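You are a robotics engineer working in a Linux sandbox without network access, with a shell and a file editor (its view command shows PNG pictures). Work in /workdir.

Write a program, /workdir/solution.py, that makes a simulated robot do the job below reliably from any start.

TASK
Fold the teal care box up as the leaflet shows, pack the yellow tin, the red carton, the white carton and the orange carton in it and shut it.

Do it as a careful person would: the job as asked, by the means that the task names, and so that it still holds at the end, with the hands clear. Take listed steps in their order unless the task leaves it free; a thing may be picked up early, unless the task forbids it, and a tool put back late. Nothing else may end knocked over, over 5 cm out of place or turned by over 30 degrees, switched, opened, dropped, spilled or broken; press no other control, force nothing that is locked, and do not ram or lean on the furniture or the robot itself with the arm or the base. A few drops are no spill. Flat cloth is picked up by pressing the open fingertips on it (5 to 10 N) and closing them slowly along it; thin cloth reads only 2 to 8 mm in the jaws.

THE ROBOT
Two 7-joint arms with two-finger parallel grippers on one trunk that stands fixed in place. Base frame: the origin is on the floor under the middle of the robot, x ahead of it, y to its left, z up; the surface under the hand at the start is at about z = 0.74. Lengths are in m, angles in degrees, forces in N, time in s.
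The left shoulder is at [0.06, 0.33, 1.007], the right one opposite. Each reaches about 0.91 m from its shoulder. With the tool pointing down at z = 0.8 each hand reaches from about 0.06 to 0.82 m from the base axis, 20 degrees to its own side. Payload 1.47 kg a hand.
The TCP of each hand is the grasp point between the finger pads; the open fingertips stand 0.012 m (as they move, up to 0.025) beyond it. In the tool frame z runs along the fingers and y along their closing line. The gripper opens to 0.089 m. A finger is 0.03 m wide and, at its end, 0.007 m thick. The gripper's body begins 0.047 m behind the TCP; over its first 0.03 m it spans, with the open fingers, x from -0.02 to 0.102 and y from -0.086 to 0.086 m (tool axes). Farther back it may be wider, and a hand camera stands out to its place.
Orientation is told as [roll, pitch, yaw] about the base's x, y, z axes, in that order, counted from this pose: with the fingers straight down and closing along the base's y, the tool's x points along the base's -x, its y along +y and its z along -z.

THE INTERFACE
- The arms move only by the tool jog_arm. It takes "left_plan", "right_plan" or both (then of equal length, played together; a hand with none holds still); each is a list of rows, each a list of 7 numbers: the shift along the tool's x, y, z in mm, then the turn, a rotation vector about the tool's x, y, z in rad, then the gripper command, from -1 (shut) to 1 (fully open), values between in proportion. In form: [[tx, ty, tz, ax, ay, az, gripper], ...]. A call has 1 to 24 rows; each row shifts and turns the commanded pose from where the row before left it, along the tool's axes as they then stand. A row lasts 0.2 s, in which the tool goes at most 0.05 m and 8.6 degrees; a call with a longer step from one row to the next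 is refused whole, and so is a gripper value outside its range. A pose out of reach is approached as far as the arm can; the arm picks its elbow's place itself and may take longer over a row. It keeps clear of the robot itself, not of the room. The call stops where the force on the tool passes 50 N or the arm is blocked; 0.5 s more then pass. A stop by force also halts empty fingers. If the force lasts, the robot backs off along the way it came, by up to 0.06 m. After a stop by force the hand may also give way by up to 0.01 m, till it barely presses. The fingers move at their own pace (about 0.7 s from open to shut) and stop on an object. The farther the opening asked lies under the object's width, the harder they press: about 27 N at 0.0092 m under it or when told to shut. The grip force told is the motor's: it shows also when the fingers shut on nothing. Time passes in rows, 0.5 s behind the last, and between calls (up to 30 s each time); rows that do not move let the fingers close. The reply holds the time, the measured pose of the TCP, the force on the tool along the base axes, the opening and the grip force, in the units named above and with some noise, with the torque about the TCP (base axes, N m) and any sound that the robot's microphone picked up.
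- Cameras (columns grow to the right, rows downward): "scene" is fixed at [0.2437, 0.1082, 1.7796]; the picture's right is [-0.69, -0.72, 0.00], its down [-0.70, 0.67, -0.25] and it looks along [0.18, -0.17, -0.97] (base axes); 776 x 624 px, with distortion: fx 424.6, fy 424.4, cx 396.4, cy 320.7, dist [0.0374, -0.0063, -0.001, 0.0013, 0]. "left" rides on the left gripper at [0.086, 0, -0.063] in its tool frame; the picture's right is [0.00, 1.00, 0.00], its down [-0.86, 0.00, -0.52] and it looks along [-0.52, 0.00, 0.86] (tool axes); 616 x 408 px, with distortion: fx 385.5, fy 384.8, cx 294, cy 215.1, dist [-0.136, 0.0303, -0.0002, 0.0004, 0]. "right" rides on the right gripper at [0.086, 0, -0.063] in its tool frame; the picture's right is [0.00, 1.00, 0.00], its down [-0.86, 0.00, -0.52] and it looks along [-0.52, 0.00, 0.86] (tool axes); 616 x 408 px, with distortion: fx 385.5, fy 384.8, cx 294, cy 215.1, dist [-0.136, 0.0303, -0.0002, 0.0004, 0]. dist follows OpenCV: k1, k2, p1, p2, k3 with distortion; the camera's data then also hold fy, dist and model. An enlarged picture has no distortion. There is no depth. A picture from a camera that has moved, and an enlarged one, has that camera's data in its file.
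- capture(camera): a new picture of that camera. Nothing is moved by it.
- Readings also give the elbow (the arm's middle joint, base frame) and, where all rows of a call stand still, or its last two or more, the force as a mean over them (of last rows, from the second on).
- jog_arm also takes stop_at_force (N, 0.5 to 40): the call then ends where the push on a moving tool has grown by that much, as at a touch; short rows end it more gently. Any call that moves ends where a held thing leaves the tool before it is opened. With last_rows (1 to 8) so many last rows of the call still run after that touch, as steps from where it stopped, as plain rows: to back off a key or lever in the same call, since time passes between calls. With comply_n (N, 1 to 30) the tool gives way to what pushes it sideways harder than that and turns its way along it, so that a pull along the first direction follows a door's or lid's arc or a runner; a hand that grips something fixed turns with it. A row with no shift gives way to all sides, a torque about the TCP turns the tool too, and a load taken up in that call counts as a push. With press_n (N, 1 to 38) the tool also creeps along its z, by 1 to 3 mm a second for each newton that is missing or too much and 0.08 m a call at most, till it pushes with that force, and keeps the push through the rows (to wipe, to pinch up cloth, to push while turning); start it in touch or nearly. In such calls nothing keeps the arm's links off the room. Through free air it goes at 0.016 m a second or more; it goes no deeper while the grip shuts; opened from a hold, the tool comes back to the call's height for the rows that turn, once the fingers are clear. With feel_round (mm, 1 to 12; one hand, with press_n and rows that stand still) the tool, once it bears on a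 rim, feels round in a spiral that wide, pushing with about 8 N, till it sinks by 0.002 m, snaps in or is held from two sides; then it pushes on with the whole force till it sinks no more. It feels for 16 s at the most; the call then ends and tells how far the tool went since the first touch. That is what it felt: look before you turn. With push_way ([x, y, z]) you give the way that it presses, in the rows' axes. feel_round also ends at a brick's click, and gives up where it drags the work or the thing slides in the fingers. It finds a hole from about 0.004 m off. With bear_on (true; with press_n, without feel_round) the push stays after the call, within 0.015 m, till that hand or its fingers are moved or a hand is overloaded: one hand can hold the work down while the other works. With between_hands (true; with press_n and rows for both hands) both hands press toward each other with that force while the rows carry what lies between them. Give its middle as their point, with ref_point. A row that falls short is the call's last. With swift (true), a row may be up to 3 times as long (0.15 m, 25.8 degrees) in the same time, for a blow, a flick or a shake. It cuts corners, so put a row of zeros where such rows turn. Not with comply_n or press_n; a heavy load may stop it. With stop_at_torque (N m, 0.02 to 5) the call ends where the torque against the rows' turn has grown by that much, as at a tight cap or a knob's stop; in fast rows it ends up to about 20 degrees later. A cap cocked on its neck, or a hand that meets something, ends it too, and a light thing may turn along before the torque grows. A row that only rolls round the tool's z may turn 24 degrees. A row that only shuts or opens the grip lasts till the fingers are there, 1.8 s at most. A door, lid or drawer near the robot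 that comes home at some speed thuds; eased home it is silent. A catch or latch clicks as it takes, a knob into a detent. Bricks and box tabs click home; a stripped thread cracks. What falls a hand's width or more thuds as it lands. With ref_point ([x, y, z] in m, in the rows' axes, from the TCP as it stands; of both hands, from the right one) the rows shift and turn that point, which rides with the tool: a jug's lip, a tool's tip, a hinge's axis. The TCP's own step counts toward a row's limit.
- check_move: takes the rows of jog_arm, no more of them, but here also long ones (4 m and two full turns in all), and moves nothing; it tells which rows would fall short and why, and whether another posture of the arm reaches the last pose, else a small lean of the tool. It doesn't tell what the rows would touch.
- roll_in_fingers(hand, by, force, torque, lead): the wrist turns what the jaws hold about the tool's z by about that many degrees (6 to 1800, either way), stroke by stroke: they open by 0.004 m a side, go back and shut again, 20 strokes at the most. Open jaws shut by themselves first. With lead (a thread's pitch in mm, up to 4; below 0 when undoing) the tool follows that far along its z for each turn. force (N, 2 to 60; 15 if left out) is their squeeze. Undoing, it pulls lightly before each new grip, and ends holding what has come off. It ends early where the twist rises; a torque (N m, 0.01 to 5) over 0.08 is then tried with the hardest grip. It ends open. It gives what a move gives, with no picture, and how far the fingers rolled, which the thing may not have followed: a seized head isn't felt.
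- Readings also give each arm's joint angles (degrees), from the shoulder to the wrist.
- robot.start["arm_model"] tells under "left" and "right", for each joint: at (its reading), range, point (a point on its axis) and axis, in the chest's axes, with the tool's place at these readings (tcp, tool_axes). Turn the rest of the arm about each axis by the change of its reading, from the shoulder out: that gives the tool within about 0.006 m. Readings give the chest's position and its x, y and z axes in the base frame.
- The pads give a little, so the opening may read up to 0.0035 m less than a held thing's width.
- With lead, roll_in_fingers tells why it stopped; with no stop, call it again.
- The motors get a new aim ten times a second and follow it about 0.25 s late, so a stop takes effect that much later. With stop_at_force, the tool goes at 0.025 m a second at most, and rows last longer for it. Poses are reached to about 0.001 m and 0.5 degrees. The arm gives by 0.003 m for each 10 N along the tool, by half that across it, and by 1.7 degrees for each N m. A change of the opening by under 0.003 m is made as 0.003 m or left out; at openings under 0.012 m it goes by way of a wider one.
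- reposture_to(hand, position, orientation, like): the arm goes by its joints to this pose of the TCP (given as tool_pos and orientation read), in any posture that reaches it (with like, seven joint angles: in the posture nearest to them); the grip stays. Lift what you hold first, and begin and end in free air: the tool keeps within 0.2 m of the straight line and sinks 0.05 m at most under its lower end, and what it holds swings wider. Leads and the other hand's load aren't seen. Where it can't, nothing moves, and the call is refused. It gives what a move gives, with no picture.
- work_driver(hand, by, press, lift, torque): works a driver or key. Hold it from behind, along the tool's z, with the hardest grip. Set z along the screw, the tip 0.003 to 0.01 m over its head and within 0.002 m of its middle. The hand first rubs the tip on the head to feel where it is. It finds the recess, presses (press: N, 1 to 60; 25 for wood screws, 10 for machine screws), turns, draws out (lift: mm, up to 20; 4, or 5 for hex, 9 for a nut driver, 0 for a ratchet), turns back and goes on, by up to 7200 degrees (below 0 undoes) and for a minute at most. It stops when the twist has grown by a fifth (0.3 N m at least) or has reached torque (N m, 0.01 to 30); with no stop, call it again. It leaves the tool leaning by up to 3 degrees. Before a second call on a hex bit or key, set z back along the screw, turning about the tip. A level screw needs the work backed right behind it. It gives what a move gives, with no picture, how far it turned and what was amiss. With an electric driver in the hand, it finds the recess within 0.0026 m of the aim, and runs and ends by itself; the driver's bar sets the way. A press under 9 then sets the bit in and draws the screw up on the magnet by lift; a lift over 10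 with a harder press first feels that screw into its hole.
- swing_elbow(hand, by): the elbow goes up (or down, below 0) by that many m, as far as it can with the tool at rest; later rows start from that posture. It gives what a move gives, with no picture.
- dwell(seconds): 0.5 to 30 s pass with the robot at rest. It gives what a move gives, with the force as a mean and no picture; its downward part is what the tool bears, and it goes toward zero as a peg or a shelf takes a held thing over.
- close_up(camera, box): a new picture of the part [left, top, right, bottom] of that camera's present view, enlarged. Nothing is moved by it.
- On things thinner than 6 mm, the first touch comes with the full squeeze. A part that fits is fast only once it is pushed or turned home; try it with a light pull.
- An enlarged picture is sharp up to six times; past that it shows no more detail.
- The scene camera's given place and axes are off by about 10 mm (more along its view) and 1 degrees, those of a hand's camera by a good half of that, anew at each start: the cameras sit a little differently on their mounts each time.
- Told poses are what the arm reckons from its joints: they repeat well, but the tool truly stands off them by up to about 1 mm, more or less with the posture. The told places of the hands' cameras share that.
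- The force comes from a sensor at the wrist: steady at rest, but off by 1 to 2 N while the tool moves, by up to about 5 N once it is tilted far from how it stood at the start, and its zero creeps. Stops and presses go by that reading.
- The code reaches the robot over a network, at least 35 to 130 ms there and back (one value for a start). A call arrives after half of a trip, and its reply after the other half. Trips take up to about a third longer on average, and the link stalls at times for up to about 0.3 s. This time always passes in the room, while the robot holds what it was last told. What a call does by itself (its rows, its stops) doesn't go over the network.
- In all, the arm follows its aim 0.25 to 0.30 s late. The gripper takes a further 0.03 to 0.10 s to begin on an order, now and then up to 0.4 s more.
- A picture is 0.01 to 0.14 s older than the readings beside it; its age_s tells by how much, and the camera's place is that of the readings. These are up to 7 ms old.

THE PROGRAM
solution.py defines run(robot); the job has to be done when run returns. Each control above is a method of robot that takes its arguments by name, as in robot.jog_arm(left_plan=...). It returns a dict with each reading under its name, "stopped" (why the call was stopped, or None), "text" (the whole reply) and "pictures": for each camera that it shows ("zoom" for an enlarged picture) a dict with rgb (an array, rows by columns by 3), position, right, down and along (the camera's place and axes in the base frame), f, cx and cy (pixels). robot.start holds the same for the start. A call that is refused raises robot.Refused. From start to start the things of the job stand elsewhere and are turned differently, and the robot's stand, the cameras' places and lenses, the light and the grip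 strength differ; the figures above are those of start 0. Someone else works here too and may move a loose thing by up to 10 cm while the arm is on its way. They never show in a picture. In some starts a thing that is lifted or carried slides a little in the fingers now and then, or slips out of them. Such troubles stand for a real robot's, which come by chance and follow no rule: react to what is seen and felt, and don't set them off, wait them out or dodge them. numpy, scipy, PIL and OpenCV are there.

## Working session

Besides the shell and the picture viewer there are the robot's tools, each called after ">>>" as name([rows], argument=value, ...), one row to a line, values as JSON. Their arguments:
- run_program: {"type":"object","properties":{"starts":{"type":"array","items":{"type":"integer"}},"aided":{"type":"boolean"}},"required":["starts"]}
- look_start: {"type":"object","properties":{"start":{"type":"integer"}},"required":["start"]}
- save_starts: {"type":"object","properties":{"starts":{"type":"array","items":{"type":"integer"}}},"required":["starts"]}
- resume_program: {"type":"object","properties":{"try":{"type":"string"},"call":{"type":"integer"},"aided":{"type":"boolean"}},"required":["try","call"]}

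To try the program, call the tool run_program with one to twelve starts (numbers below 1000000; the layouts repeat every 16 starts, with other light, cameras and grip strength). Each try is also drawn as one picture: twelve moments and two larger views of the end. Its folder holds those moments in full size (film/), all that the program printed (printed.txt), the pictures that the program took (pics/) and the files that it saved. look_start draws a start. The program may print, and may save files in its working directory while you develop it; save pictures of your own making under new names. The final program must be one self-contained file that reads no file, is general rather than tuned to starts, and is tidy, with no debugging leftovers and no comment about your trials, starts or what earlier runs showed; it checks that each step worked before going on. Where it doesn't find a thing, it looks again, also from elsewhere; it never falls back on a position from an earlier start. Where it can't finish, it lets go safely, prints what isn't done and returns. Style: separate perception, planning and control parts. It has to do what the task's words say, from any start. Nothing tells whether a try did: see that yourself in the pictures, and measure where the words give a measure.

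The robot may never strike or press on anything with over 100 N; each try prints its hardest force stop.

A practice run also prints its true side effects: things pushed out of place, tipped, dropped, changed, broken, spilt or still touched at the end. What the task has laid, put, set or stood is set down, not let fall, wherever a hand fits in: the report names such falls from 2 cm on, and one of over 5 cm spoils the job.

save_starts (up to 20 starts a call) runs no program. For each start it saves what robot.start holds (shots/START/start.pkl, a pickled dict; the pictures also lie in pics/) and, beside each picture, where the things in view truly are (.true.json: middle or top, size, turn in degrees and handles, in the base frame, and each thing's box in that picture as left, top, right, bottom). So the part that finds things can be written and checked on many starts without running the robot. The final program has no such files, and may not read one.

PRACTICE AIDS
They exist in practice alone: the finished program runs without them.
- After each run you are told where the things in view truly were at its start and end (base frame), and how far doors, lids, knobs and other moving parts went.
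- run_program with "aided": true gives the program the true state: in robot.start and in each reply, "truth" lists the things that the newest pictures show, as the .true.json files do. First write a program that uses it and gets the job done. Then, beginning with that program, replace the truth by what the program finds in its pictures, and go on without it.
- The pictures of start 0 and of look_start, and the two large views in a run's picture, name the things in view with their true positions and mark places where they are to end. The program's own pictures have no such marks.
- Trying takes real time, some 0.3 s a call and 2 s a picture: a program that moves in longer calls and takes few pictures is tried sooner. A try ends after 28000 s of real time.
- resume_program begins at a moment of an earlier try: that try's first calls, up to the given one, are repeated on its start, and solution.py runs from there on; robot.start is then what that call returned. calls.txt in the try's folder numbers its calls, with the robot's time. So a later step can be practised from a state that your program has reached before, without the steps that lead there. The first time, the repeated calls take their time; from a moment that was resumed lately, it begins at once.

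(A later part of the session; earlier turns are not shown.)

```bash
cd /workdir && cat src/c_control.py src/d_plan.py
```

```text
# ---------------------------------------------------------------------------------------------------------------
# Control
# ---------------------------------------------------------------------------------------------------------------

class Kinematics:
    """One arm's chain: places of its joints, inverse kinematics and how it gives under load."""

    JOINT_STIFFNESS = vec(1000, 1050, 850, 850, 800, 650, 650)   # N m / rad
    TOOL_GIVE = vec(0.15, 0.15, 0.3) / 1000   # m / N
    TOOL_TWIST = np.radians(1.7)   # rad / (N m)

    def __init__(self, start, hand):
        model = start["arm_model"][hand]
        chest, axes = np.array(start["chest position"]), np.array(start["chest axes"]).T
        self.zero = np.radians(model["at"])
        self.limits = np.radians(model["range"])
        self.points = np.array(model["point"]) @ axes.T + chest
        self.axes = np.array([unit(axes @ a) for a in model["axis"]])
        self.tcp = axes @ np.array(model["tcp"]) + chest
        self.tool = Rotation.from_matrix(axes @ np.array(model["tool_axes"]).T).as_matrix()
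        self.skew = [np.cross(np.eye(3), a) for a in self.axes]

    def forward(self, joints):
        """TCP, tool axes, a point on each joint's axis and the Jacobian."""
        rot, shift, points, axes = np.eye(3), np.zeros(3), [], []
        for angle, point, axis, skew in zip(joints - self.zero, self.points, self.axes, self.skew):
            step = np.eye(3) + np.sin(angle) * skew + (1 - np.cos(angle)) * skew @ skew
            points.append(rot @ point + shift)
            axes.append(rot @ axis)
            shift = shift + rot @ (point - step @ point)
            rot = rot @ step
        tcp, points, axes = rot @ self.tcp + shift, np.array(points), np.array(axes)
        return tcp, rot @ self.tool, points, np.vstack([np.cross(axes, tcp - points).T, axes.T])

    def inverse(self, pose, seed, steps=40, swivel=True):
        """The joint angles for a pose, near the seed, and the distance that is left. The upper arm may be kept from turning."""
        joints, weights = np.array(seed, float), vec(1, 1, 1, 0.3, 0.3, 0.3)
        for _ in range(steps):
            tcp, axes, _, jacobian = self.forward(joints)
            error = np.r_[pose.position - tcp, rotvec(pose.axes @ axes.T)] * weights
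            miss = np.linalg.norm(error)
            if miss < 5e-4:
                break
            jacobian = jacobian * weights[:, None] * vec(1, 1, swivel, 1, 1, 1, 1)
            joints += jacobian.T @ np.linalg.solve(jacobian @ jacobian.T + 3e-4 * np.eye(6), error * min(1, 0.1 / miss))
            joints = np.clip(joints, *self.limits.T)
        return joints, miss

    def aim(self, pose, joints):
        """What to ask of the springy arm so that it stands in the pose while exerting the pose's force."""
        if pose.force is None:
            return pose
        jacobian = self.forward(self.inverse(pose, joints, 6)[0])[3]
        wrench = np.r_[pose.force, np.cross(pose.point - pose.position, pose.force)]
        give = jacobian @ (jacobian.T @ wrench / self.JOINT_STIFFNESS)
        give += np.r_[pose.axes @ (pose.force @ pose.axes * self.TOOL_GIVE), wrench[3:] * self.TOOL_TWIST]
        return Pose(pose.position + give[:3], Rotation.from_rotvec(give[3:]).as_matrix() @ pose.axes, pose.opening)


class Arms:
    """Moves both hands through poses in the base frame and keeps the newest readings."""

    ROWS_PER_CALL = 24
    HOME_JOINTS = vec(20, 10, 0, 95, 0, 70, 0)

    def __init__(self, robot):
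        self.robot = robot
        self.state = dict(robot.start)
        self.chain = {hand: Kinematics(robot.start, hand) for hand in HANDS}
        self.aims = {hand: self.pose(hand) for hand in HANDS}
        self.loads = {}
        self.clicks = 0

    def call(self, name, **arguments):
        reply = getattr(self.robot, name)(**arguments)
        self.state.update(reply)
        self.clicks += str(reply.get("heard", "")).count("click")
        return reply

    def pose(self, hand):
        axes = Rotation.from_euler("xyz", self.state[hand + "_orientation"], degrees=True).as_matrix() @ TOOL_DOWN
        return Pose(np.array(self.state[hand + "_tool_pos"]), axes, self.opening(hand))

    def opening(self, hand):
        return float(np.clip(self.state[hand + "_gripper_width"] * 1000, 0, FULL_OPEN))

    def force(self, hand):
        """The force on the tool."""
        return np.array(self.state[hand + "_ft_force"])

    def joints(self, hand):
        return np.radians(self.state[hand + "_joint angles"])

    def reaches(self, hand, pose, spare=0.01):
        """Tells if the arm gets to a pose with some length to spare."""
        chain = self.chain[hand]
        further = pose._replace(position=pose.position + unit(pose.position - chain.points[1]) * spare)
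        return chain.inverse(further, np.radians(self.HOME_JOINTS), 80)[1] < 1e-3

    def within_reach(self, hand, pose):
        """The pose, or the same a little higher and leaning away from the shoulder as far as it takes to get there."""
        axis = np.cross(pose.position - self.chain[hand].points[1], UP)
        leaned = (Pose(pose.position + UP * lean / 1500, turn(axis, lean) @ pose.axes, pose.opening) for lean in (0, 6, 12, 18))
        return next((other for other in leaned if self.reaches(hand, other)), pose)

    def reposture(self, hand, pose):
        """Goes to a pose in free air, into the elbow-up posture that leaves the wrist most room to turn."""
        found = [self.chain[hand].inverse(pose, np.radians(self.HOME_JOINTS + vec(0, 0, 0, 0, 0, 0, roll)), 60, False)
                 for roll in (-110, 0, 110)]
        like = min(found, key=lambda f: 1000 * f[1] + np.abs(f[0][[4, 6]]).sum())[0]
        angles = Rotation.from_matrix(pose.axes @ TOOL_DOWN).as_euler("xyz", degrees=True)
        self.call("reposture_to", hand=hand, position=pose.position.tolist(), orientation=angles.tolist(),
                  like=np.degrees(like).tolist())
        self.aims[hand] = pose._replace(opening=self.aims[hand].opening, force=None)

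    def follow(self, paths, step=45.0, rest=0, carrying=False, **options):
        """Plays lists of poses, one list for each hand named, at most `step` mm a row.

        Tells if it ended early, by a touch that was asked for or because the thing carried left the fingers.
        Card that springs out from between the fingers stops a call too; then the path is taken up again.
        """
        plans, stops = self._rows(paths, step / 1000, rest), 0
        unloading = any(self.loads.get(hand) and path[0].force is None for hand, path in paths.items())
        self.loads.update(dict.fromkeys(paths))
        while any(plans.values()):
            part = {hand + "_plan": self._relative(hand, plan[:self.ROWS_PER_CALL]) for hand, plan in plans.items()}
            reply = self.call("jog_arm", **part, **options)
            why = reply["stopped"] or ""
            if any("out of reach" in key for key in reply):
                self._settle(paths)
                raise Trouble("a pose was out of the arm's reach")
            if not why:
                plans = {hand: plan[self.ROWS_PER_CALL:] for hand, plan in plans.items()}
                continue
            self._settle(HANDS)
            row, stops = int(next(iter(re.findall(r"row (\d+)", why)), self.ROWS_PER_CALL)), stops + 1
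            harmless = "left the tool" in why or unloading and stops == 1 and row <= 2
            if stops > 8 or not harmless and "stop_at_force" not in options:
                raise Trouble("the arm met something: " + why)
            for hand, load in list(self.loads.items()):
                if load:
                    self.move(hand, load, step=8)
            if carrying or not harmless:
                return True
            plans = {hand: plan[min(row, len(plan) - 1):] for hand, plan in plans.items()}
            lead = self._rows({hand: plan[:1] for hand, plan in plans.items()}, min(step, 8) / 1000, 0)
            plans = {hand: lead[hand] + plan[1:] for hand, plan in plans.items()}
        self.loads.update({hand: path[-1] for hand, path in paths.items() if path[-1].force is not None})
        return False

    def _settle(self, hands):
        """After a stop the robot takes the measured pose for the commanded one."""
        for hand in hands:
            self.aims[hand] = self.pose(hand)._replace(opening=self.aims[hand].opening)

    def move(self, hand, *poses, **options):
        return self.follow({hand: poses}, **options)

    def steer(self, hand, poses, most=0.01):
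        """Goes through poses one by one, each time making up for what the arm gave under its load at the last."""
        for pose in poses:
            give = self.aims[hand].position - self.pose(hand).position
            give *= min(1.0, most / max(np.linalg.norm(give), 1e-9))
            self.move(hand, Pose(pose.position + give, pose.axes, pose.opening), step=10)

    def feel(self, hand, pose, force=3.0, step=4.0):
        """Goes slowly towards a pose and tells if the hand touched something on the way."""
        return self.move(hand, pose, step=step, stop_at_force=force)

    def _rows(self, paths, step, rest):
        count = max(len(path) for path in paths.values())
        last = {hand: self.aims[hand] for hand in paths}
        plans = {hand: [] for hand in paths}
        for index in range(count):
            goals = {hand: self.chain[hand].aim(path[min(index, len(path) - 1)], self.joints(hand))
                     for hand, path in paths.items()}
            turns = {hand: rotvec(last[hand].axes.T @ goals[hand].axes) for hand in paths}
            rows = int(np.ceil(max(1e-3, *(np.linalg.norm(goals[h].position - last[h].position) / step for h in paths),
                                   *(np.linalg.norm(t) / np.radians(8.4) for t in turns.values()))))
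            for hand, goal in goals.items():
                begin = last[hand]
                plans[hand] += [Pose(begin.position + (goal.position - begin.position) * part,
                                     begin.axes @ Rotation.from_rotvec(turns[hand] * part).as_matrix(), goal.opening)
                                for part in np.arange(1, rows + 1) / rows]
            last = goals
        return {hand: plan + plan[-1:] * rest for hand, plan in plans.items()}

    def _relative(self, hand, poses):
        rows = []
        for pose in poses:
            last = self.aims[hand]
            rows.append([*(last.axes.T @ (pose.position - last.position) * 1000).tolist(),
                         *rotvec(last.axes.T @ pose.axes).tolist(),
                         float(np.clip(2 * pose.opening / FULL_OPEN - 1, -1, 1))])
            self.aims[hand] = pose
        return rows


# ---------------------------------------------------------------------------------------------------------------
# Planning: paths of the fingers in the box's frame
# ---------------------------------------------------------------------------------------------------------------

class Fingers:
    """One way of holding the hand, and the fingertip that does the work.

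    With `finger` (the side that it is on) the working point is the lower edge of that finger's pad; without, it is
    the middle between the tips.
    """

    HALF_WIDTH = 15.0
    PROFILE = [(0.0, 0.0), (4.0, 0.0), (7.0, 3.0), (13.0, 10.0)]   # (behind the pad, above the tip)

    def __init__(self, along, camera_side, opening=0.0, finger=None):
        self.along, self.camera_side, self.opening, self.finger = along, camera_side, opening, finger
        wide, across, _ = tool_axes(along, camera_side).T
        backs = [across, -across] if finger is None else [across * np.sign(across @ finger)]
        self.offset = along * fingertip_reach(opening) + np.mean(backs, axis=0) * opening / 2
        self.corners = np.array([wide * w + back * b - along * h for w in (-self.HALF_WIDTH, self.HALF_WIDTH)
                                 for back in backs for b, h in self.PROFILE])

    def opened(self, opening):
        return Fingers(self.along, self.camera_side, opening, self.finger)

    def extent(self, way):
        """How far the fingertip stands out from its working point in a direction."""
        return (self.corners @ way).max()

    def at(self, box, point, force=None):
        return Pose(box.world(point - self.offset), tool_axes(box.axes @ self.along, box.axes @ self.camera_side),
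                    self.opening, None if force is None else box.axes @ force, box.world(point))

    def point(self, box, pose):
        return box.local(pose.position) + self.offset


class Fold:
    """A panel on its crease: `out` is the way that it lies unfolded, `up` the way that it stands at 90 degrees."""

    def __init__(self, crease, out, up, width, moment):
        self.crease, self.out, self.up, self.width = crease, out, up, width
        self.moment = moment   # N mm: what the crease resists with

    def radial(self, angle):
        return self.out * cosd(angle) + self.up * sind(angle)

    def onwards(self, angle):
        return self.radial(angle + 90)

    def outside(self, gap, height):
        """A point beyond the free edge of the panel as it lies flat, at a height over the table."""
        return self.crease + self.out * (self.width + gap) + UP * (height - HALF_CARD)

    def contact(self, fingers, angle, overlap):
        """Where the fingertip is when it reaches that far past the free edge and just touches the panel."""
        onwards = self.onwards(angle)
        if fingers.along @ onwards < 0 and fingers.along @ self.out < 0 and angle < 90:
            side = unit(self.onwards(0) - fingers.along * (fingers.along @ self.onwards(0)))
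            edge = self.crease + self.radial(angle) * self.width - onwards * HALF_CARD
            return edge + fingers.along * overlap - side * fingers.extent(side)
        return self.face(fingers, angle, self.width - overlap)

    def face(self, fingers, angle, radius):
        """Where the fingertip is when it touches the panel's outer face."""
        onwards = self.onwards(angle)
        return self.crease + self.radial(angle) * radius - onwards * (HALF_CARD + fingers.extent(onwards))

    def push(self, angle, radius):
        return self.onwards(angle) * self.moment / radius

    def prising(self, box, fingers, contact, angle, grips):
        """From a touch on the flat panel's edge: press on that edge, and take it up along its arc by friction.

        `grips` are the pushes on the edge at first and at last.
        """
        hinge = contact - self.out * self.width
        return [fingers.at(box, hinge + self.radial(a) * self.width,
                           self.push(a, self.width) * min(1.0, a / 20) - self.radial(a) * np.interp(a, [15, 45], grips))
                for a in np.linspace(0, angle, 9)]

    def folding(self, box, fingers, first, last, overlap, grip=0.0):
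        """Takes the panel along its arc, the fingertip first under its edge and then on its outer face."""
        return [fingers.at(box, self.contact(fingers, a, overlap),
                           self.push(a, self.width - overlap) * min(1.0, (a - first) / 25)
                           - self.radial(a) * grip * max(0.0, 1 - a / 60))
                for a in arc(first, last)]

    def angle_at(self, fingers, point):
        """The panel's angle when its outer face lies against the fingertip."""
        arms = point + fingers.corners - self.crease
        reach, height = arms @ self.out, arms @ self.up
        return (np.degrees(np.arctan2(height, reach) + np.arcsin(HALF_CARD / np.hypot(reach, height)))).max()


def arc(first, last, step=9.0):
    return np.linspace(first, last, int(np.ceil(abs(last - first) / step)) + 1)


def flat_fold(x, y, out, width, moment=190.0):
    return Fold(vec(x, y, HALF_CARD), out, UP, width, moment)


def outer_pad(fold, camera_side, lean=3.5):
    """The open gripper with its outer finger's pad towards a panel's edge; the lean keeps the other finger clear."""
    return Fingers(leaning(fold.out, lean), camera_side, FULL_OPEN, fold.out)


# ---------------------------------------------------------------------------------------------------------------
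# Planning: views, grasps and places
# ---------------------------------------------------------------------------------------------------------------

CAMERA_OFFSET, CAMERA_TILT = vec(0.086, 0, -0.063), 31.2
LIFT, OVER_WALL = 25.0, 64.0   # how high (mm) an item is carried over the table and over the tray's wall


def gaze(eye, way, camera_side):
    """The pose that puts the hand's camera at `eye`, looking that way."""
    axes = tool_axes(way, camera_side) @ turn(Y, CAMERA_TILT)
    return Pose(eye - axes @ CAMERA_OFFSET, axes, FULL_OPEN)


def overhead(point, height=0.36):
    return gaze(vec(np.clip(point[0], 0.4, 0.68), point[1], TABLE_LEVEL + height), -UP, X)


def survey_views(hand):
    """Views of a hand's half of the table. The first four differ enough in direction to calibrate the camera."""
    out = OUTWARDS[hand]
    return [gaze(X * x + out * y + UP * z, leaning(side, back), side) for x, y, z, side, back in (
        (0.52, 0.36, 1.22, X, 0), (0.6, 0.17, 1.13, X, 31), (0.5, 0.28, 1.13, out, 21), (0.57, 0.4, 1.19, out, 0),
        (0.66, 0.2, 1.24, X, 0), (0.42, 0.18, 1.22, X, 0), (0.5, 0.55, 1.22, X, 0))]


def work_place(table, blank):
    """Where the box is folded: square to the table's edge, its near side and wing sticking out over it."""
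    x = min(table.edge + 0.118, 0.565)
    return BoxFrame((x, -np.interp(x, [0.37, 0.45], [0.05, 0.095]) * blank.side), 0 if blank.side > 0 else 180)


def between(first, last, part):
    return BoxFrame(first.origin + (last.origin - first.origin) * part, first.yaw + wrap(last.yaw - first.yaw) * part)


def in_the_way(points, blank, target, margin=0.0):
    """Tells for points on the table if a thing there would hinder the dragging or the folding."""
    def inside(box, low, high):
        local = box.local(points)[:, :2]
        return ((local + margin > low) & (local - margin < high)).all(axis=1)

    swept = [inside(between(blank, target, part), (-195, -235), (195, 372)) for part in np.linspace(0, 1, 6)]
    return inside(target, (-400, -280), (245, 405)) | np.any(swept, axis=0)


def parking_spot(table, hand, near, others, blocked):
    """The nearest spot on a hand's side where a thing is out of the way and easy to take again."""
    x, y = np.meshgrid(np.arange(0.3, 0.7, 0.01), np.arange(0.2, 0.66, 0.01))
    spots = np.outer(x, X) + np.outer(y, OUTWARDS[hand]) + UP * TABLE_LEVEL
    gaps = np.min([np.linalg.norm((spots - other)[:, :2], axis=1) for other in others], axis=0) * 1000
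    lack = (np.maximum(0, 115 - gaps) + np.maximum(0, 80 - table.room(spots)) + np.maximum(0, 150 - table.clearance(spots)))
    cost = np.linalg.norm(spots - near, axis=1) * 1000 + 30 * lack
    cost[blocked(spots) | (table.room(spots) < 50) | (gaps < 85)] = np.inf
    if np.isinf(cost.min()):
        raise Trouble("found no room on the table to put a thing aside")
    return spots[np.argmin(cost)]


class Grasp:
    """A way to take an item: the fingers, across its width or its length, and the turn of the hand from the item's."""

    TIP_HEIGHT, SQUEEZE = 6.0, 12.0
    # Points on the outside of the hand: (towards the camera, along the closing line, above the fingertips).
    HULL = np.array([(110, -25, 60), (110, 25, 60), (110, 0, 110), (-30, 0, 60), (-50, 0, 150), (60, -45, 60), (60, 45, 60),
                     (-20, -80, 62), (20, -80, 62), (-20, 80, 62), (20, 80, 62), (0, -55, 150), (0, 55, 150)], float)

    def __init__(self, item, twist, lean, play):
        self.item, self.twist, self.lean = item, twist, lean
        self.lengthwise = twist % 180 == 90 and item.length > item.width
        self.width = item.length if self.lengthwise else item.width
        self.opening = min(FULL_OPEN, self.width + play)

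    @property
    def plain(self):
        return self.lean == 0 and not self.lengthwise

    def pose(self, place, rise=0.0, opening=None):
        """The hand's pose with the item at a place, or so many mm over it; the fingers squeeze unless told otherwise."""
        side = turn(UP, place.yaw + self.twist) @ X
        fingers = Fingers(leaning(side, self.lean), side, self.width)
        point = GROUND.local(place.origin) + UP * (self.TIP_HEIGHT + fingers.extent(-UP) + rise)
        return fingers.at(GROUND, point)._replace(opening=self.width - self.SQUEEZE if opening is None else opening)

    def outside(self, place):
        """Points on the open fingers and on the hand's body, in the base frame."""
        pose = self.pose(place)
        fingers = [(x, y * (self.opening / 2 + back), 0) for x in (-15, 0, 15) for y in (-1, 1) for back in (0, 13)]
        points = (np.r_[fingers, self.HULL] * vec(1, 1, -1) + UP * fingertip_reach(self.width)) / 1000
        return pose.position + points @ pose.axes.T


def grasps(item, place, hand, crowding):
    """The ways to take an item, the best first. `crowding` tells how badly points on the hand are placed."""
    easiest = np.degrees(np.arctan2(OUTWARDS[hand][1], 2.0))
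    rated = []
    for twist in range(0, 360, 90 if item.length > item.width else 30):
        strain = abs(wrap(place.yaw + twist - easiest))
        for lean, play in product((0, 12, -12, 24, -24) * int(strain < 105), (26, 10)):
            grasp = Grasp(item, twist, lean, play)
            rated.append((strain / 90 + abs(lean) / 6 + 3 * grasp.lengthwise + 20 / play + crowding(grasp.outside(place)), grasp))
    return [grasp for _, grasp in sorted(rated, key=lambda entry: entry[0])]


def slot(item, column, row):
    """An item's place on the tray's floor (box's frame), with room for a finger on either side of it."""
    offset = 36.0 if item is TIN else min(33.0, 52 - item.width / 2)
    return vec(column * 45.0, 1.65 + row * offset, 2 * HALF_CARD)


def in_tray(points):
    """Tells for points in the box's frame if they are within the tray's walls."""
    return (np.abs(points[..., 0]) < 98) & (np.abs(points[..., 1] - 1.65) < 73)


def way_in(start):
    """Points (box's frame, height of the item's underside) that lead low round the raised lid and up to the tray,
    and points that lead from there over its wall."""
    if in_tray(start):
        return [vec(start[0], start[1], OVER_WALL)], []
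    if start[1] > 0:
        return [vec(155, max(start[1], 230), LIFT), vec(155, 230, LIFT)], [vec(155, 130, LIFT), vec(150, 75, OVER_WALL)]
    x = np.clip(start[0], -60, 160)
    return [vec(x, -150, LIFT)], [vec(x, -140, OVER_WALL)]
```

```bash
cd /workdir && cat src/e_moves.py src/f_fold.py
```

```text
# ---------------------------------------------------------------------------------------------------------------
# The job: moves and looks that all of its steps use
# ---------------------------------------------------------------------------------------------------------------

class Worker:
    """The arms and eyes, and what is known of the table, the box and the items."""

    def __init__(self, robot):
        self.arms = Arms(robot)
        self.eyes = Eyes(self.arms)
        self.table = self.box = self.anchor = None
        self.places, self.left_items = {}, []
        self.formed = False

    @property
    def lid_hand(self):
        return "left" if self.box.side > 0 else "right"

    @property
    def front_hand(self):
        return "right" if self.box.side > 0 else "left"

    def own_side(self, hand):
        return Y if hand == self.lid_hand else -Y

    def tip_height(self, pose):
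        """The height (mm) of the lower fingertip over the table."""
        return (GROUND.local(pose.position)[2] + pose.axes[2, 2] * fingertip_reach(pose.opening)
                - abs(pose.axes[2, 1]) * pose.opening / 2)

    def raised(self, pose, height):
        """The pose, unloaded, with the fingertips at least at that height."""
        rise = max(0.0, height - self.tip_height(pose))
        return Pose(pose.position + UP * rise / 1000, pose.axes, pose.opening)

    def leaving(self, hand, height):
        """Takes the load off the hand, and only then lifts it."""
        here, path = self.arms.aims[hand], []
        if self.arms.loads.get(hand):
            here = self.arms.pose(hand)._replace(opening=here.opening)
            path = [here, here, self.raised(here, self.tip_height(here) + 4)]
        return path + [self.raised(here, height)] * 2 * int(self.tip_height(here) < height - 5)

    def route(self, hand, pose, height=75.0):
        """Up, across and down to a pose."""
        return self.leaving(hand, height) + [self.raised(pose, height)] * int(self.tip_height(pose) < height - 5) + [pose]

    def travel(self, hand, pose, height=75.0):
        return self.arms.move(hand, *self.route(hand, pose, height))

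    def untwist(self, hand):
        """Brings back an elbow that has wandered sideways; close to the body the tool would otherwise run jerkily."""
        if abs(np.degrees(self.arms.joints(hand)[2])) > 30:
            pose = self.raised(self.arms.aims[hand], 125)
            self.arms.move(hand, pose)
            self.arms.reposture(hand, pose)

    def tip(self, hand, fingers):
        return fingers.point(self.box, self.arms.pose(hand))

    def resistance(self, hand, way):
        """How hard the hand pushes in a direction of the box's frame."""
        return -self.arms.force(hand) @ self.box.axes @ way

    def holder(self, hand, lean=22.0, camera_side=X):
        return Fingers(leaning(self.own_side(hand), lean), camera_side)

    def hold(self, hand, x, y, press, lean=22.0, camera_side=X, height=75.0):
        """Holds the card down on the table, leaning to the hand's own side to leave room for the other."""
        fingers = self.holder(hand, lean, camera_side)
        spot = vec(x, y, 2 * HALF_CARD + fingers.extent(-UP) - 0.6)
        self.travel(hand, fingers.at(self.box, spot + UP * 4), height)
        self.arms.move(hand, fingers.at(self.box, spot), fingers.at(self.box, spot, -UP * press), step=6)
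        if self.resistance(hand, -UP) < press / 2:
            raise Trouble("found nothing to hold down")
        self.anchor = hand, self.arms.pose(hand).position

    def track(self):
        """The hand that holds the card goes along where the card slides, and so tells how far that was."""
        hand, before = self.anchor
        self.anchor = hand, self.arms.pose(hand).position
        self.box = BoxFrame(self.box.origin + 1.25 * (self.anchor[1] - before), self.box.yaw)

    def look(self, views, height=130.0):
        """Takes the hands named to their views and gives their pictures."""
        self.arms.follow({hand: self.route(hand, pose, height) for hand, pose in views.items()}, rest=1)
        for hand in views:
            self.untwist(hand)
        return self.eyes.take(views)

    def above(self, y, height=0.32):
        return overhead(self.box.world(Y * y), height)

    def find_box(self, shape, views, height=130.0):
        """Finds the box anew from these views, or failing that from higher up and to either side."""
        for shift in (vec(0, 0, 0), vec(0.05, 0, 0.1), vec(-0.05, 0, 0.12)):
            pictures = self.look({hand: pose._replace(position=pose.position + shift) for hand, pose in views.items()}, height)
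            if self.spot_box(shape, pictures):
                return pictures
        raise Trouble("lost sight of the box")

    def spot_box(self, shape, pictures):
        place = locate(pictures, shape, self.box, turn_range=90)
        if place:
            self.box = BoxFrame(*place)
            if self.anchor:
                self.anchor = self.anchor[0], self.arms.pose(self.anchor[0]).position
        return place is not None


# ---------------------------------------------------------------------------------------------------------------
# The job: folding
# ---------------------------------------------------------------------------------------------------------------

class Folder(Worker):
    def drag_spot(self, hand, fingers, target):
        """Where a hand presses to slide the blank: far out on its end, but over the table and within reach."""
        for y in (305, 260, 220, 180) if hand == self.lid_hand else (-165, -110, -55, -10):
            for x in (0, -30, 30, -60, 60):
                spot = vec(x, y, 3.4)
                points = np.array([frame.world(spot) for frame in (self.box, target)])
                if ((points[:, 0] > self.table.edge + 0.04).all() and (self.table.clearance(points) > 150).all()
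                        and self.arms.reaches(hand, fingers.at(self.box, spot))):
                    return spot
        raise Trouble("the blank is out of reach")

    def drag(self, target):
        """Slides the flat blank towards a place with a fingertip on each end. The tips slip, so they go a bit further."""
        box, arms = self.box, self.arms
        fingers = {hand: self.holder(hand, 10) for hand in HANDS}
        spots = {hand: self.drag_spot(hand, fingers[hand], target) for hand in HANDS}
        arms.follow({hand: [fingers[hand].at(box, spots[hand] + UP * up) for up in (80, 4)] for hand in HANDS})
        arms.follow({hand: [fingers[hand].at(box, spots[hand], -UP * press) for press in (0, 14)] for hand in HANDS}, step=6)
        frames = [between(box, target, part) for part in np.linspace(0, 1.1, 7)]
        paths = {hand: [] for hand in HANDS}
        for before, frame in zip(frames, frames[1:]):
            for hand, spot in spots.items():
                step = spot - frame.local(before.world(spot))
                way = step / max(np.linalg.norm(step), 0.7)
                paths[hand].append(fingers[hand].at(frame, spot + way * 2, -UP * 14 + way * 6))
        arms.follow(paths, step=8)
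        arms.follow({hand: self.leaving(hand, 60) for hand in HANDS})
        self.box = target

    def meet_edge(self, hand, fold, fingers, grip):
        """Slides the fingertip over the table up to a flat panel's edge and presses on it. Tells where that is."""
        box, arms = self.box, self.arms
        self.travel(hand, fingers.at(box, fold.outside(6, 4)))
        arms.move(hand, fingers.at(box, fold.outside(6, -0.5), -UP * 3), step=6)
        height = self.tip(hand, fingers)[2]
        for gap in (0, -3, -6):
            arms.move(hand, fingers.at(box, fold.outside(gap, height), -UP * 2 - fold.out * grip), step=5)
            if self.resistance(hand, -fold.out) > grip / 2:
                return self.tip(hand, fingers)
        raise Trouble("did not meet the panel's edge")

    def prise(self, hand, fold, fingers, angle, grips):
        """Lifts a panel that lies flat on the table far enough for it to keep a bend."""
        contact = self.meet_edge(hand, fold, fingers, grips[0])
        self.arms.move(hand, *fold.prising(self.box, fingers, contact, angle, grips))
        if self.resistance(hand, -fold.out) < 2.0:
            raise Trouble("the edge slipped off the finger")

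    def stand_up(self, hand, fold, camera_side):
        """Takes a flat panel a little past upright with the outer finger's pad."""
        box, arms = self.box, self.arms
        pad = outer_pad(fold, camera_side)
        if box.world(fold.outside(-14, 0))[0] < self.table.edge:
            scoop = outer_pad(fold, camera_side, 12)
            self.travel(hand, scoop.at(box, fold.outside(8, -8)))
            path = fold.folding(box, scoop, 0, 99, 12, 6)
        else:
            self.prise(hand, fold, pad, 45, (14, 11))
            path = [pad.at(box, fold.outside(6, 36)), pad.at(box, fold.outside(6, 4)), *fold.folding(box, pad, 18, 99, 11, 6)]
        arms.move(hand, *path)
        clear = fold.crease + fold.out * fold.width * 0.9 + UP * (fold.width + 8)
        arms.move(hand, pad.at(box, clear - UP * 14), pad.at(box, clear))
        self.track()

    def press_over(self, hand, fold, camera_side, last, press):
        """Presses a half-raised panel right over with shut fingers, so that it springs back to upright."""
        box, arms = self.box, self.arms
        fingers, radius = Fingers(-UP, camera_side), fold.width - 10
        self.untwist(hand)
        arms.move(hand, *[fingers.at(box, fold.outside(9, fold.width + 10))] * 3, fingers.at(box, fold.outside(9, 14)),
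                  *[fingers.at(box, fold.face(fingers, angle, radius),
                               fold.onwards(angle) * np.interp(angle, [130, 152], [fold.moment / radius, press * 0.7]))
                    for angle in arc(55, last - 8, 12)])
        arms.move(hand, fingers.at(box, fold.face(fingers, last, radius), fold.onwards(last - 4) * press), step=4)
        arms.move(hand, *[fingers.at(box, fold.face(fingers, angle, radius + more))
                          for angle, more in ((last - 8, 0), (150, 0), (130, 2), (110, 4), (90, 7), (75, 24))])
        self.track()

    def fold_sides(self):
        hand = self.front_hand
        self.hold(self.lid_hand, 0, 38, 30, 25, Y)
        for x in (1, -1):
            fold = flat_fold(x * SIDE_CREASE, -10, x * X, SIDE_WIDTH)
            self.stand_up(hand, fold, -Y)
            self.press_over(hand, fold, -Y, 167, 18)
        self.find_box(FLAT_ENDS, {hand: self.above(-110)})

    def fold_ear(self, hand, x, y):
        """Sweeps an ear round with the inner finger; a back ear is also pinched flat against the side."""
        box, arms = self.box, self.arms
        fold = Fold(vec(x * SIDE_CREASE, y * EAR_CREASE, 20), y * Y, -x * X, 59, 60)
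        along = leaning(y * Y, 28 if x > 0 < y else 12)

        def sweeping(angle, radius, outside):
            outwards = np.interp(angle, [-45, 15, 45, 135], [3 if x > 0 else -10, 3, 3, 0])
            fingers = Fingers(turn(Y, x * outwards) @ along, y * Y, 0.0, -x * X)
            point = fold.face(fingers, angle, radius) + UP * np.interp(angle, [30, 90], [-7, 0])
            return fingers.opened(max(0.0, outside - x * point[0])).at(box, point)

        path = [sweeping(angle, np.interp(angle, [30, 90, 160], [54, 44, 33]), np.interp(angle, [130, 160], [120, 108]))
                for angle in arc(-62, 160 if y > 0 else 152, 15)]
        arms.move(hand, *self.route(hand, path[0], 80), *path[1:])
        if y < 0:
            arms.move(hand, *[sweeping(angle, 36, 120) for angle in (135, 115, 95, 75, 60)])
        else:
            fingers, middle = Fingers(along, y * Y), vec(x * 100, y * 46, 22)
            arms.move(hand, fingers.at(box, middle), rest=2)
            arms.move(hand, *[fingers.opened(34).at(box, middle)] * 3, *[sweeping(angle, 30, 120) for angle in (135, 115, 95, 70)])
        self.track()

    def fold_ears(self):
        front, lid = self.front_hand, self.lid_hand
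        for x in (-1, 1):
            self.fold_ear(front, x, -1)
        self.hold(front, 0, -38, 25, 25, -Y)
        self.find_box(FLAT_ENDS, {lid: self.above(150)})
        for x in (-1, 1):
            self.fold_ear(lid, x, 1)
        self.find_box(FLAT_ENDS, {lid: self.above(150)})
        self.hold(lid, 0, 55, 28, 28, Y, 80)
        self.find_box(FLAT_ENDS, {front: self.above(-110)})

    def crease_roll(self):
        """Bends the inner wall over while the front wall still lies on the table, which softens its creases."""
        box, arms, hand = self.box, self.arms, self.front_hand
        inner = flat_fold(0, -136, -Y, 52.7, 220)
        pad = outer_pad(inner, X)
        self.prise(hand, inner, pad, 58, (11, 4))
        arms.move(hand, pad.at(box, self.tip(hand, pad) - Y * 35), pad.at(box, inner.outside(8, 4)))
        path = []
        for angle in arc(20, 132):
            fingers = Fingers(leaning(-Y, np.interp(angle, [60, 140], [3.5, -10])), X,
                              np.interp(angle, [60, 120], [FULL_OPEN, 50]), -Y)
            point = inner.contact(fingers, angle, np.interp(angle, [20, 90, 130], [15, 8, 11]))
            path.append(fingers.at(box, point, inner.push(angle, 45) * min(1.0, (angle - 20) / 25)
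                                   - inner.radial(angle) * np.interp(angle, [20, 60], [4, 0])))
        arms.move(hand, *path)
        arms.move(hand, fingers.at(box, vec(0, -125, 45)), fingers.at(box, vec(0, -150, 55)), pad.at(box, vec(0, -185, 55)))
        self.track()

    def raise_front(self):
        """Lifts the front wall with the outer finger's pad, from under the knee that the creased roll makes."""
        box, arms, hand = self.box, self.arms, self.front_hand
        wall = flat_fold(0, -END_CREASE, -Y, 57, 220)
        fingers = Fingers(leaning(-Y, 30), X, FULL_OPEN, -Y)
        arms.move(hand, fingers.at(box, vec(0, -185, 30)), fingers.at(box, vec(0, -160, 3)))
        arms.move(hand, fingers.at(box, vec(0, -149, 0.5)), fingers.at(box, vec(0, -137, 0.5), Y * 5), step=6)
        path = [fingers.at(box, wall.contact(fingers, angle, np.interp(angle, [5, 60], [5, 15])),
                           wall.push(angle, 50) * min(1.0, angle / 25) - wall.radial(angle) * np.interp(angle, [5, 50], [5, 0]))
                for angle in arc(10, 78)]
        arms.move(hand, *path)
        self.track()

    def roll_inner(self):
        """With one pad behind the front wall, the other finger rolls the inner wall down and pinches it home."""
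        box, arms, hand = self.box, self.arms, self.front_hand

        def astride(lean, opening, y, z):
            return Fingers(leaning(-Y, lean), X, opening, -Y).at(box, vec(0, y, z))

        arms.steer(hand, [astride(*place) for place in (
            (57, 85, -86, 42), (57, 48, -86, 41), (45, 50, -86.5, 38), (36, 51, -87, 35), (29, 51, -87, 31),
            (22, 50, -86.5, 26), (14, 46, -85.5, 19), (5, 40, -85, 12), (-4, 33, -83, 9))], 0.005)
        self.track()
        box = self.box
        for _ in range(5):
            width = arms.opening(hand)
            arms.move(hand, astride(-6, width + 3, -82, 9), rest=1)
            arms.move(hand, astride(-6, max(10, width - 7), -79.5, 9)._replace(opening=0.0), rest=1)
            for lean in (-2, 2, 6):
                arms.move(hand, astride(lean, arms.opening(hand), -83.2 - min(0, lean) * 0.6, 9)._replace(opening=0.0), rest=1)
                if arms.opening(hand) < 12:
                    return
        raise Trouble("the inner wall stuck")

    def seat_tabs(self):
        """Pushes the pinched roll down and then presses on its top, till its tabs are in their slots."""
        box, arms, hand = self.box, self.arms, self.front_hand
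        fingers = Fingers(-UP, X)
        arms.move(hand, fingers.at(box, vec(0, -78.2, 6), -UP * 12), step=4, rest=1)
        here = self.tip(hand, fingers)
        arms.move(hand, fingers.at(box, here), fingers.opened(36).at(box, here), rest=2)
        arms.move(hand, fingers.opened(36).at(box, vec(0, -78.2, 68)), fingers.at(box, vec(0, -77, 68)), rest=2)
        arms.move(hand, fingers.at(box, vec(0, -77, 54.5)), fingers.at(box, vec(0, -77, 54.2), -UP * 20), step=4, rest=1)
        arms.move(hand, fingers.at(box, vec(0, -77, 75)))

    def fold_front(self):
        self.crease_roll()
        self.raise_front()
        self.roll_inner()
        self.seat_tabs()

    def raise_back(self):
        """Folds the back wall up by tipping the tray against it while the lid is held flat."""
        hand = self.front_hand
        self.find_box(FLAT_LID, {self.lid_hand: self.above(200), hand: self.above(-110)})
        box, arms = self.box, self.arms
        self.hold(self.lid_hand, 0, 215, 28, 22, Y)
        tray, fingers = flat_fold(0, END_CREASE, -Y, 2 * END_CREASE + HALF_CARD), Fingers(leaning(-Y, 45), X)

        def pushing(angle, gap, force=0.0):
            way = tray.radial(angle)
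            point = tray.crease + way * (tray.width + gap + fingers.extent(-way)) + tray.onwards(angle) * 36
            return fingers.at(box, point, -way * force if force else None)

        self.travel(hand, pushing(0, 10))
        arms.move(hand, pushing(0, 0), pushing(0, 0, 8), step=6)
        arms.move(hand, *[pushing(angle, 0, 8) for angle in arc(0, 88, 6)])
        arms.move(hand, *[pushing(angle, 0, 4) for angle in arc(82, 45, 8)], pushing(35, 2), pushing(35, 20),
                  fingers.at(box, vec(0, -70, 190)), self.holder(hand, 28).at(box, vec(0, 70, 180)),
                  self.holder(hand, 28).at(box, vec(0, 145, 60)))
        self.track()
        self.hold(hand, 0, 158, 30, 28, X, 0)

    def fold_lid_edges(self):
        """Folds the wings upright. The flap stays half folded: its spring is what will keep the lid shut."""
        hand = self.lid_hand
        self.find_box(FLAT_LID, {hand: self.above(290)})
        for x in (1, -1):
            fold = flat_fold(x * WING_CREASE, 212, x * X, WING_WIDTH, 170)
            self.stand_up(hand, fold, Y)
            self.press_over(hand, fold, Y, 173, 10)
        self.stand_up(hand, flat_fold(0, FLAP_CREASE, Y, FLAP_WIDTH, 200), X)
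        self.look({hand: self.above(290)})

    def lower_tray(self):
        """Tips the tray back onto the table, one hand on its floor and the other letting the lid rise."""
        box, arms = self.box, self.arms
        self.hold(self.lid_hand, 0, 220, 8, 12, X)
        tray, lid = flat_fold(0, END_CREASE, -Y, 2 * END_CREASE), flat_fold(0, END_CREASE, Y, 204)
        pusher = self.holder(self.front_hand, 12)
        lowering = [pusher.at(box, tray.crease + tray.radial(angle) * 100 + tray.onwards(angle) * 5)
                    for angle in arc(48, 0, 6)]
        arms.move(self.front_hand, *self.leaving(self.front_hand, 100), lowering[0])
        rising = [Fingers(leaning(Y, 12 - angle), X).at(box, lid.crease + lid.radial(angle) * 138 + lid.onwards(angle) * 4)
                  for angle in np.maximum(0, arc(-6, 42, 6))]
        arms.follow({self.front_hand: lowering, self.lid_hand: rising})
        arms.follow({self.front_hand: [self.raised(lowering[-1], 80)],
                     self.lid_hand: [Fingers(-UP, X).at(box, vec(0, 180, 175))]})
        self.anchor = None

    def swing_lid(self, lid, pusher):
        """With the tray held by its front wall, takes the back wall upright and the lid over till it is nearly shut."""
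        box, arms = self.box, self.arms
        fingers = self.holder(self.front_hand, 50)
        spot = vec(0, -70, 53.7 + fingers.extent(-UP))
        self.travel(self.front_hand, fingers.at(box, spot + UP * 5))
        arms.move(self.front_hand, fingers.at(box, spot), fingers.at(box, spot, -UP * 15), step=6)
        both = flat_fold(0, END_CREASE, Y, 204)
        arms.move(self.lid_hand, Fingers(leaning(Y, 20), X).at(box, vec(0, 345, 170)), pusher.at(box, vec(0, 345, 50)),
                  pusher.at(box, both.contact(pusher, 10, 15)))
        arms.move(self.lid_hand, *[pusher.at(box, both.contact(pusher, angle, 18)) for angle in arc(12, 90, 8)],
                  *[pusher.at(box, lid.face(pusher, angle, np.interp(angle, [95, 130], [130, 90]))) for angle in arc(95, 143, 8)])

    def shut_lid(self):
        """One hand bends the flap in behind the front wall while the other backs the box and presses the lid home."""
        box, arms, front, back = self.box, self.arms, self.front_hand, self.lid_hand
        lid = Fold(vec(0, END_CREASE, 52.5), Y, UP, LID_LENGTH, 170)
        pusher, tucker, presser = self.holder(back, 45), self.holder(front, 52), self.holder(front, 35)

        def tucking(angle, bend, force=0.0):
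            flap = Fold(lid.crease + lid.radial(angle) * LID_LENGTH, lid.radial(angle), lid.onwards(angle), FLAP_WIDTH, 200)
            return tucker.at(box, flap.face(tucker, bend, 30), flap.onwards(bend) * force)

        def hook(lean, z, gap=0.0, force=0.0):
            return Fingers(leaning(Y, lean), X, 70, Y).at(box, vec(0, 83.1 + gap, z), -Y * force if force else None)

        self.swing_lid(lid, pusher)
        arms.move(front, *self.leaving(front, 62), tucker.at(box, vec(0, -125, 66)), tucker.at(box, vec(0, -125, 105)))
        arms.move(back, *[pusher.at(box, lid.face(pusher, angle, 90), lid.push(angle, 90)) for angle in arc(146, 154, 4)])
        arms.move(front, tucking(150, 35))
        arms.move(front, tucking(154, 45), tucking(157, 57, 1), step=5)
        arms.move(back, pusher.at(box, lid.face(pusher, 150, 90)), pusher.at(box, vec(0, 45, 115)),
                  *[hook(32, 85, 10)] * 2, hook(32, 46, 10))
        arms.move(back, hook(32, 46), step=5)
        bends = arc(62, 100, 6)
        arms.follow({front: [tucking(157, bend, (bend - 50) / 10) for bend in bends],
                     back: [hook(32, 46, 0, (bend - 50) / 10) for bend in bends]}, step=8, rest=1)
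        arms.follow({front: [tucking(angle, 100, 5) for angle in (160, 163, 166)],
                     back: [hook(lean, z, 0, 5) for lean, z in ((29, 44), (26, 42), (23, 39))]}, step=5)
        here = self.tip(front, tucker)
        arms.follow({front: [tucker.at(box, here - Y * 6)], back: [hook(21, 36, 0, 2)]}, step=3)
        arms.follow({front: [tucker.at(box, here - Y * 16)], back: [hook(20, 34)]}, step=3)
        arms.move(back, hook(18, 31), step=3)
        arms.move(front, tucker.at(box, vec(0, -90, 85)), presser.at(box, vec(0, -62, 80)))
        arms.move(front, presser.at(box, vec(0, -62, 57)), presser.at(box, vec(0, -62, 55), -UP * 10), step=6)
        arms.move(back, hook(18, 36, 6), hook(18, 120, 30))
        for z in (58, 62, 120):
            arms.move(front, presser.at(box, vec(0, -62, z)), step=12)
```

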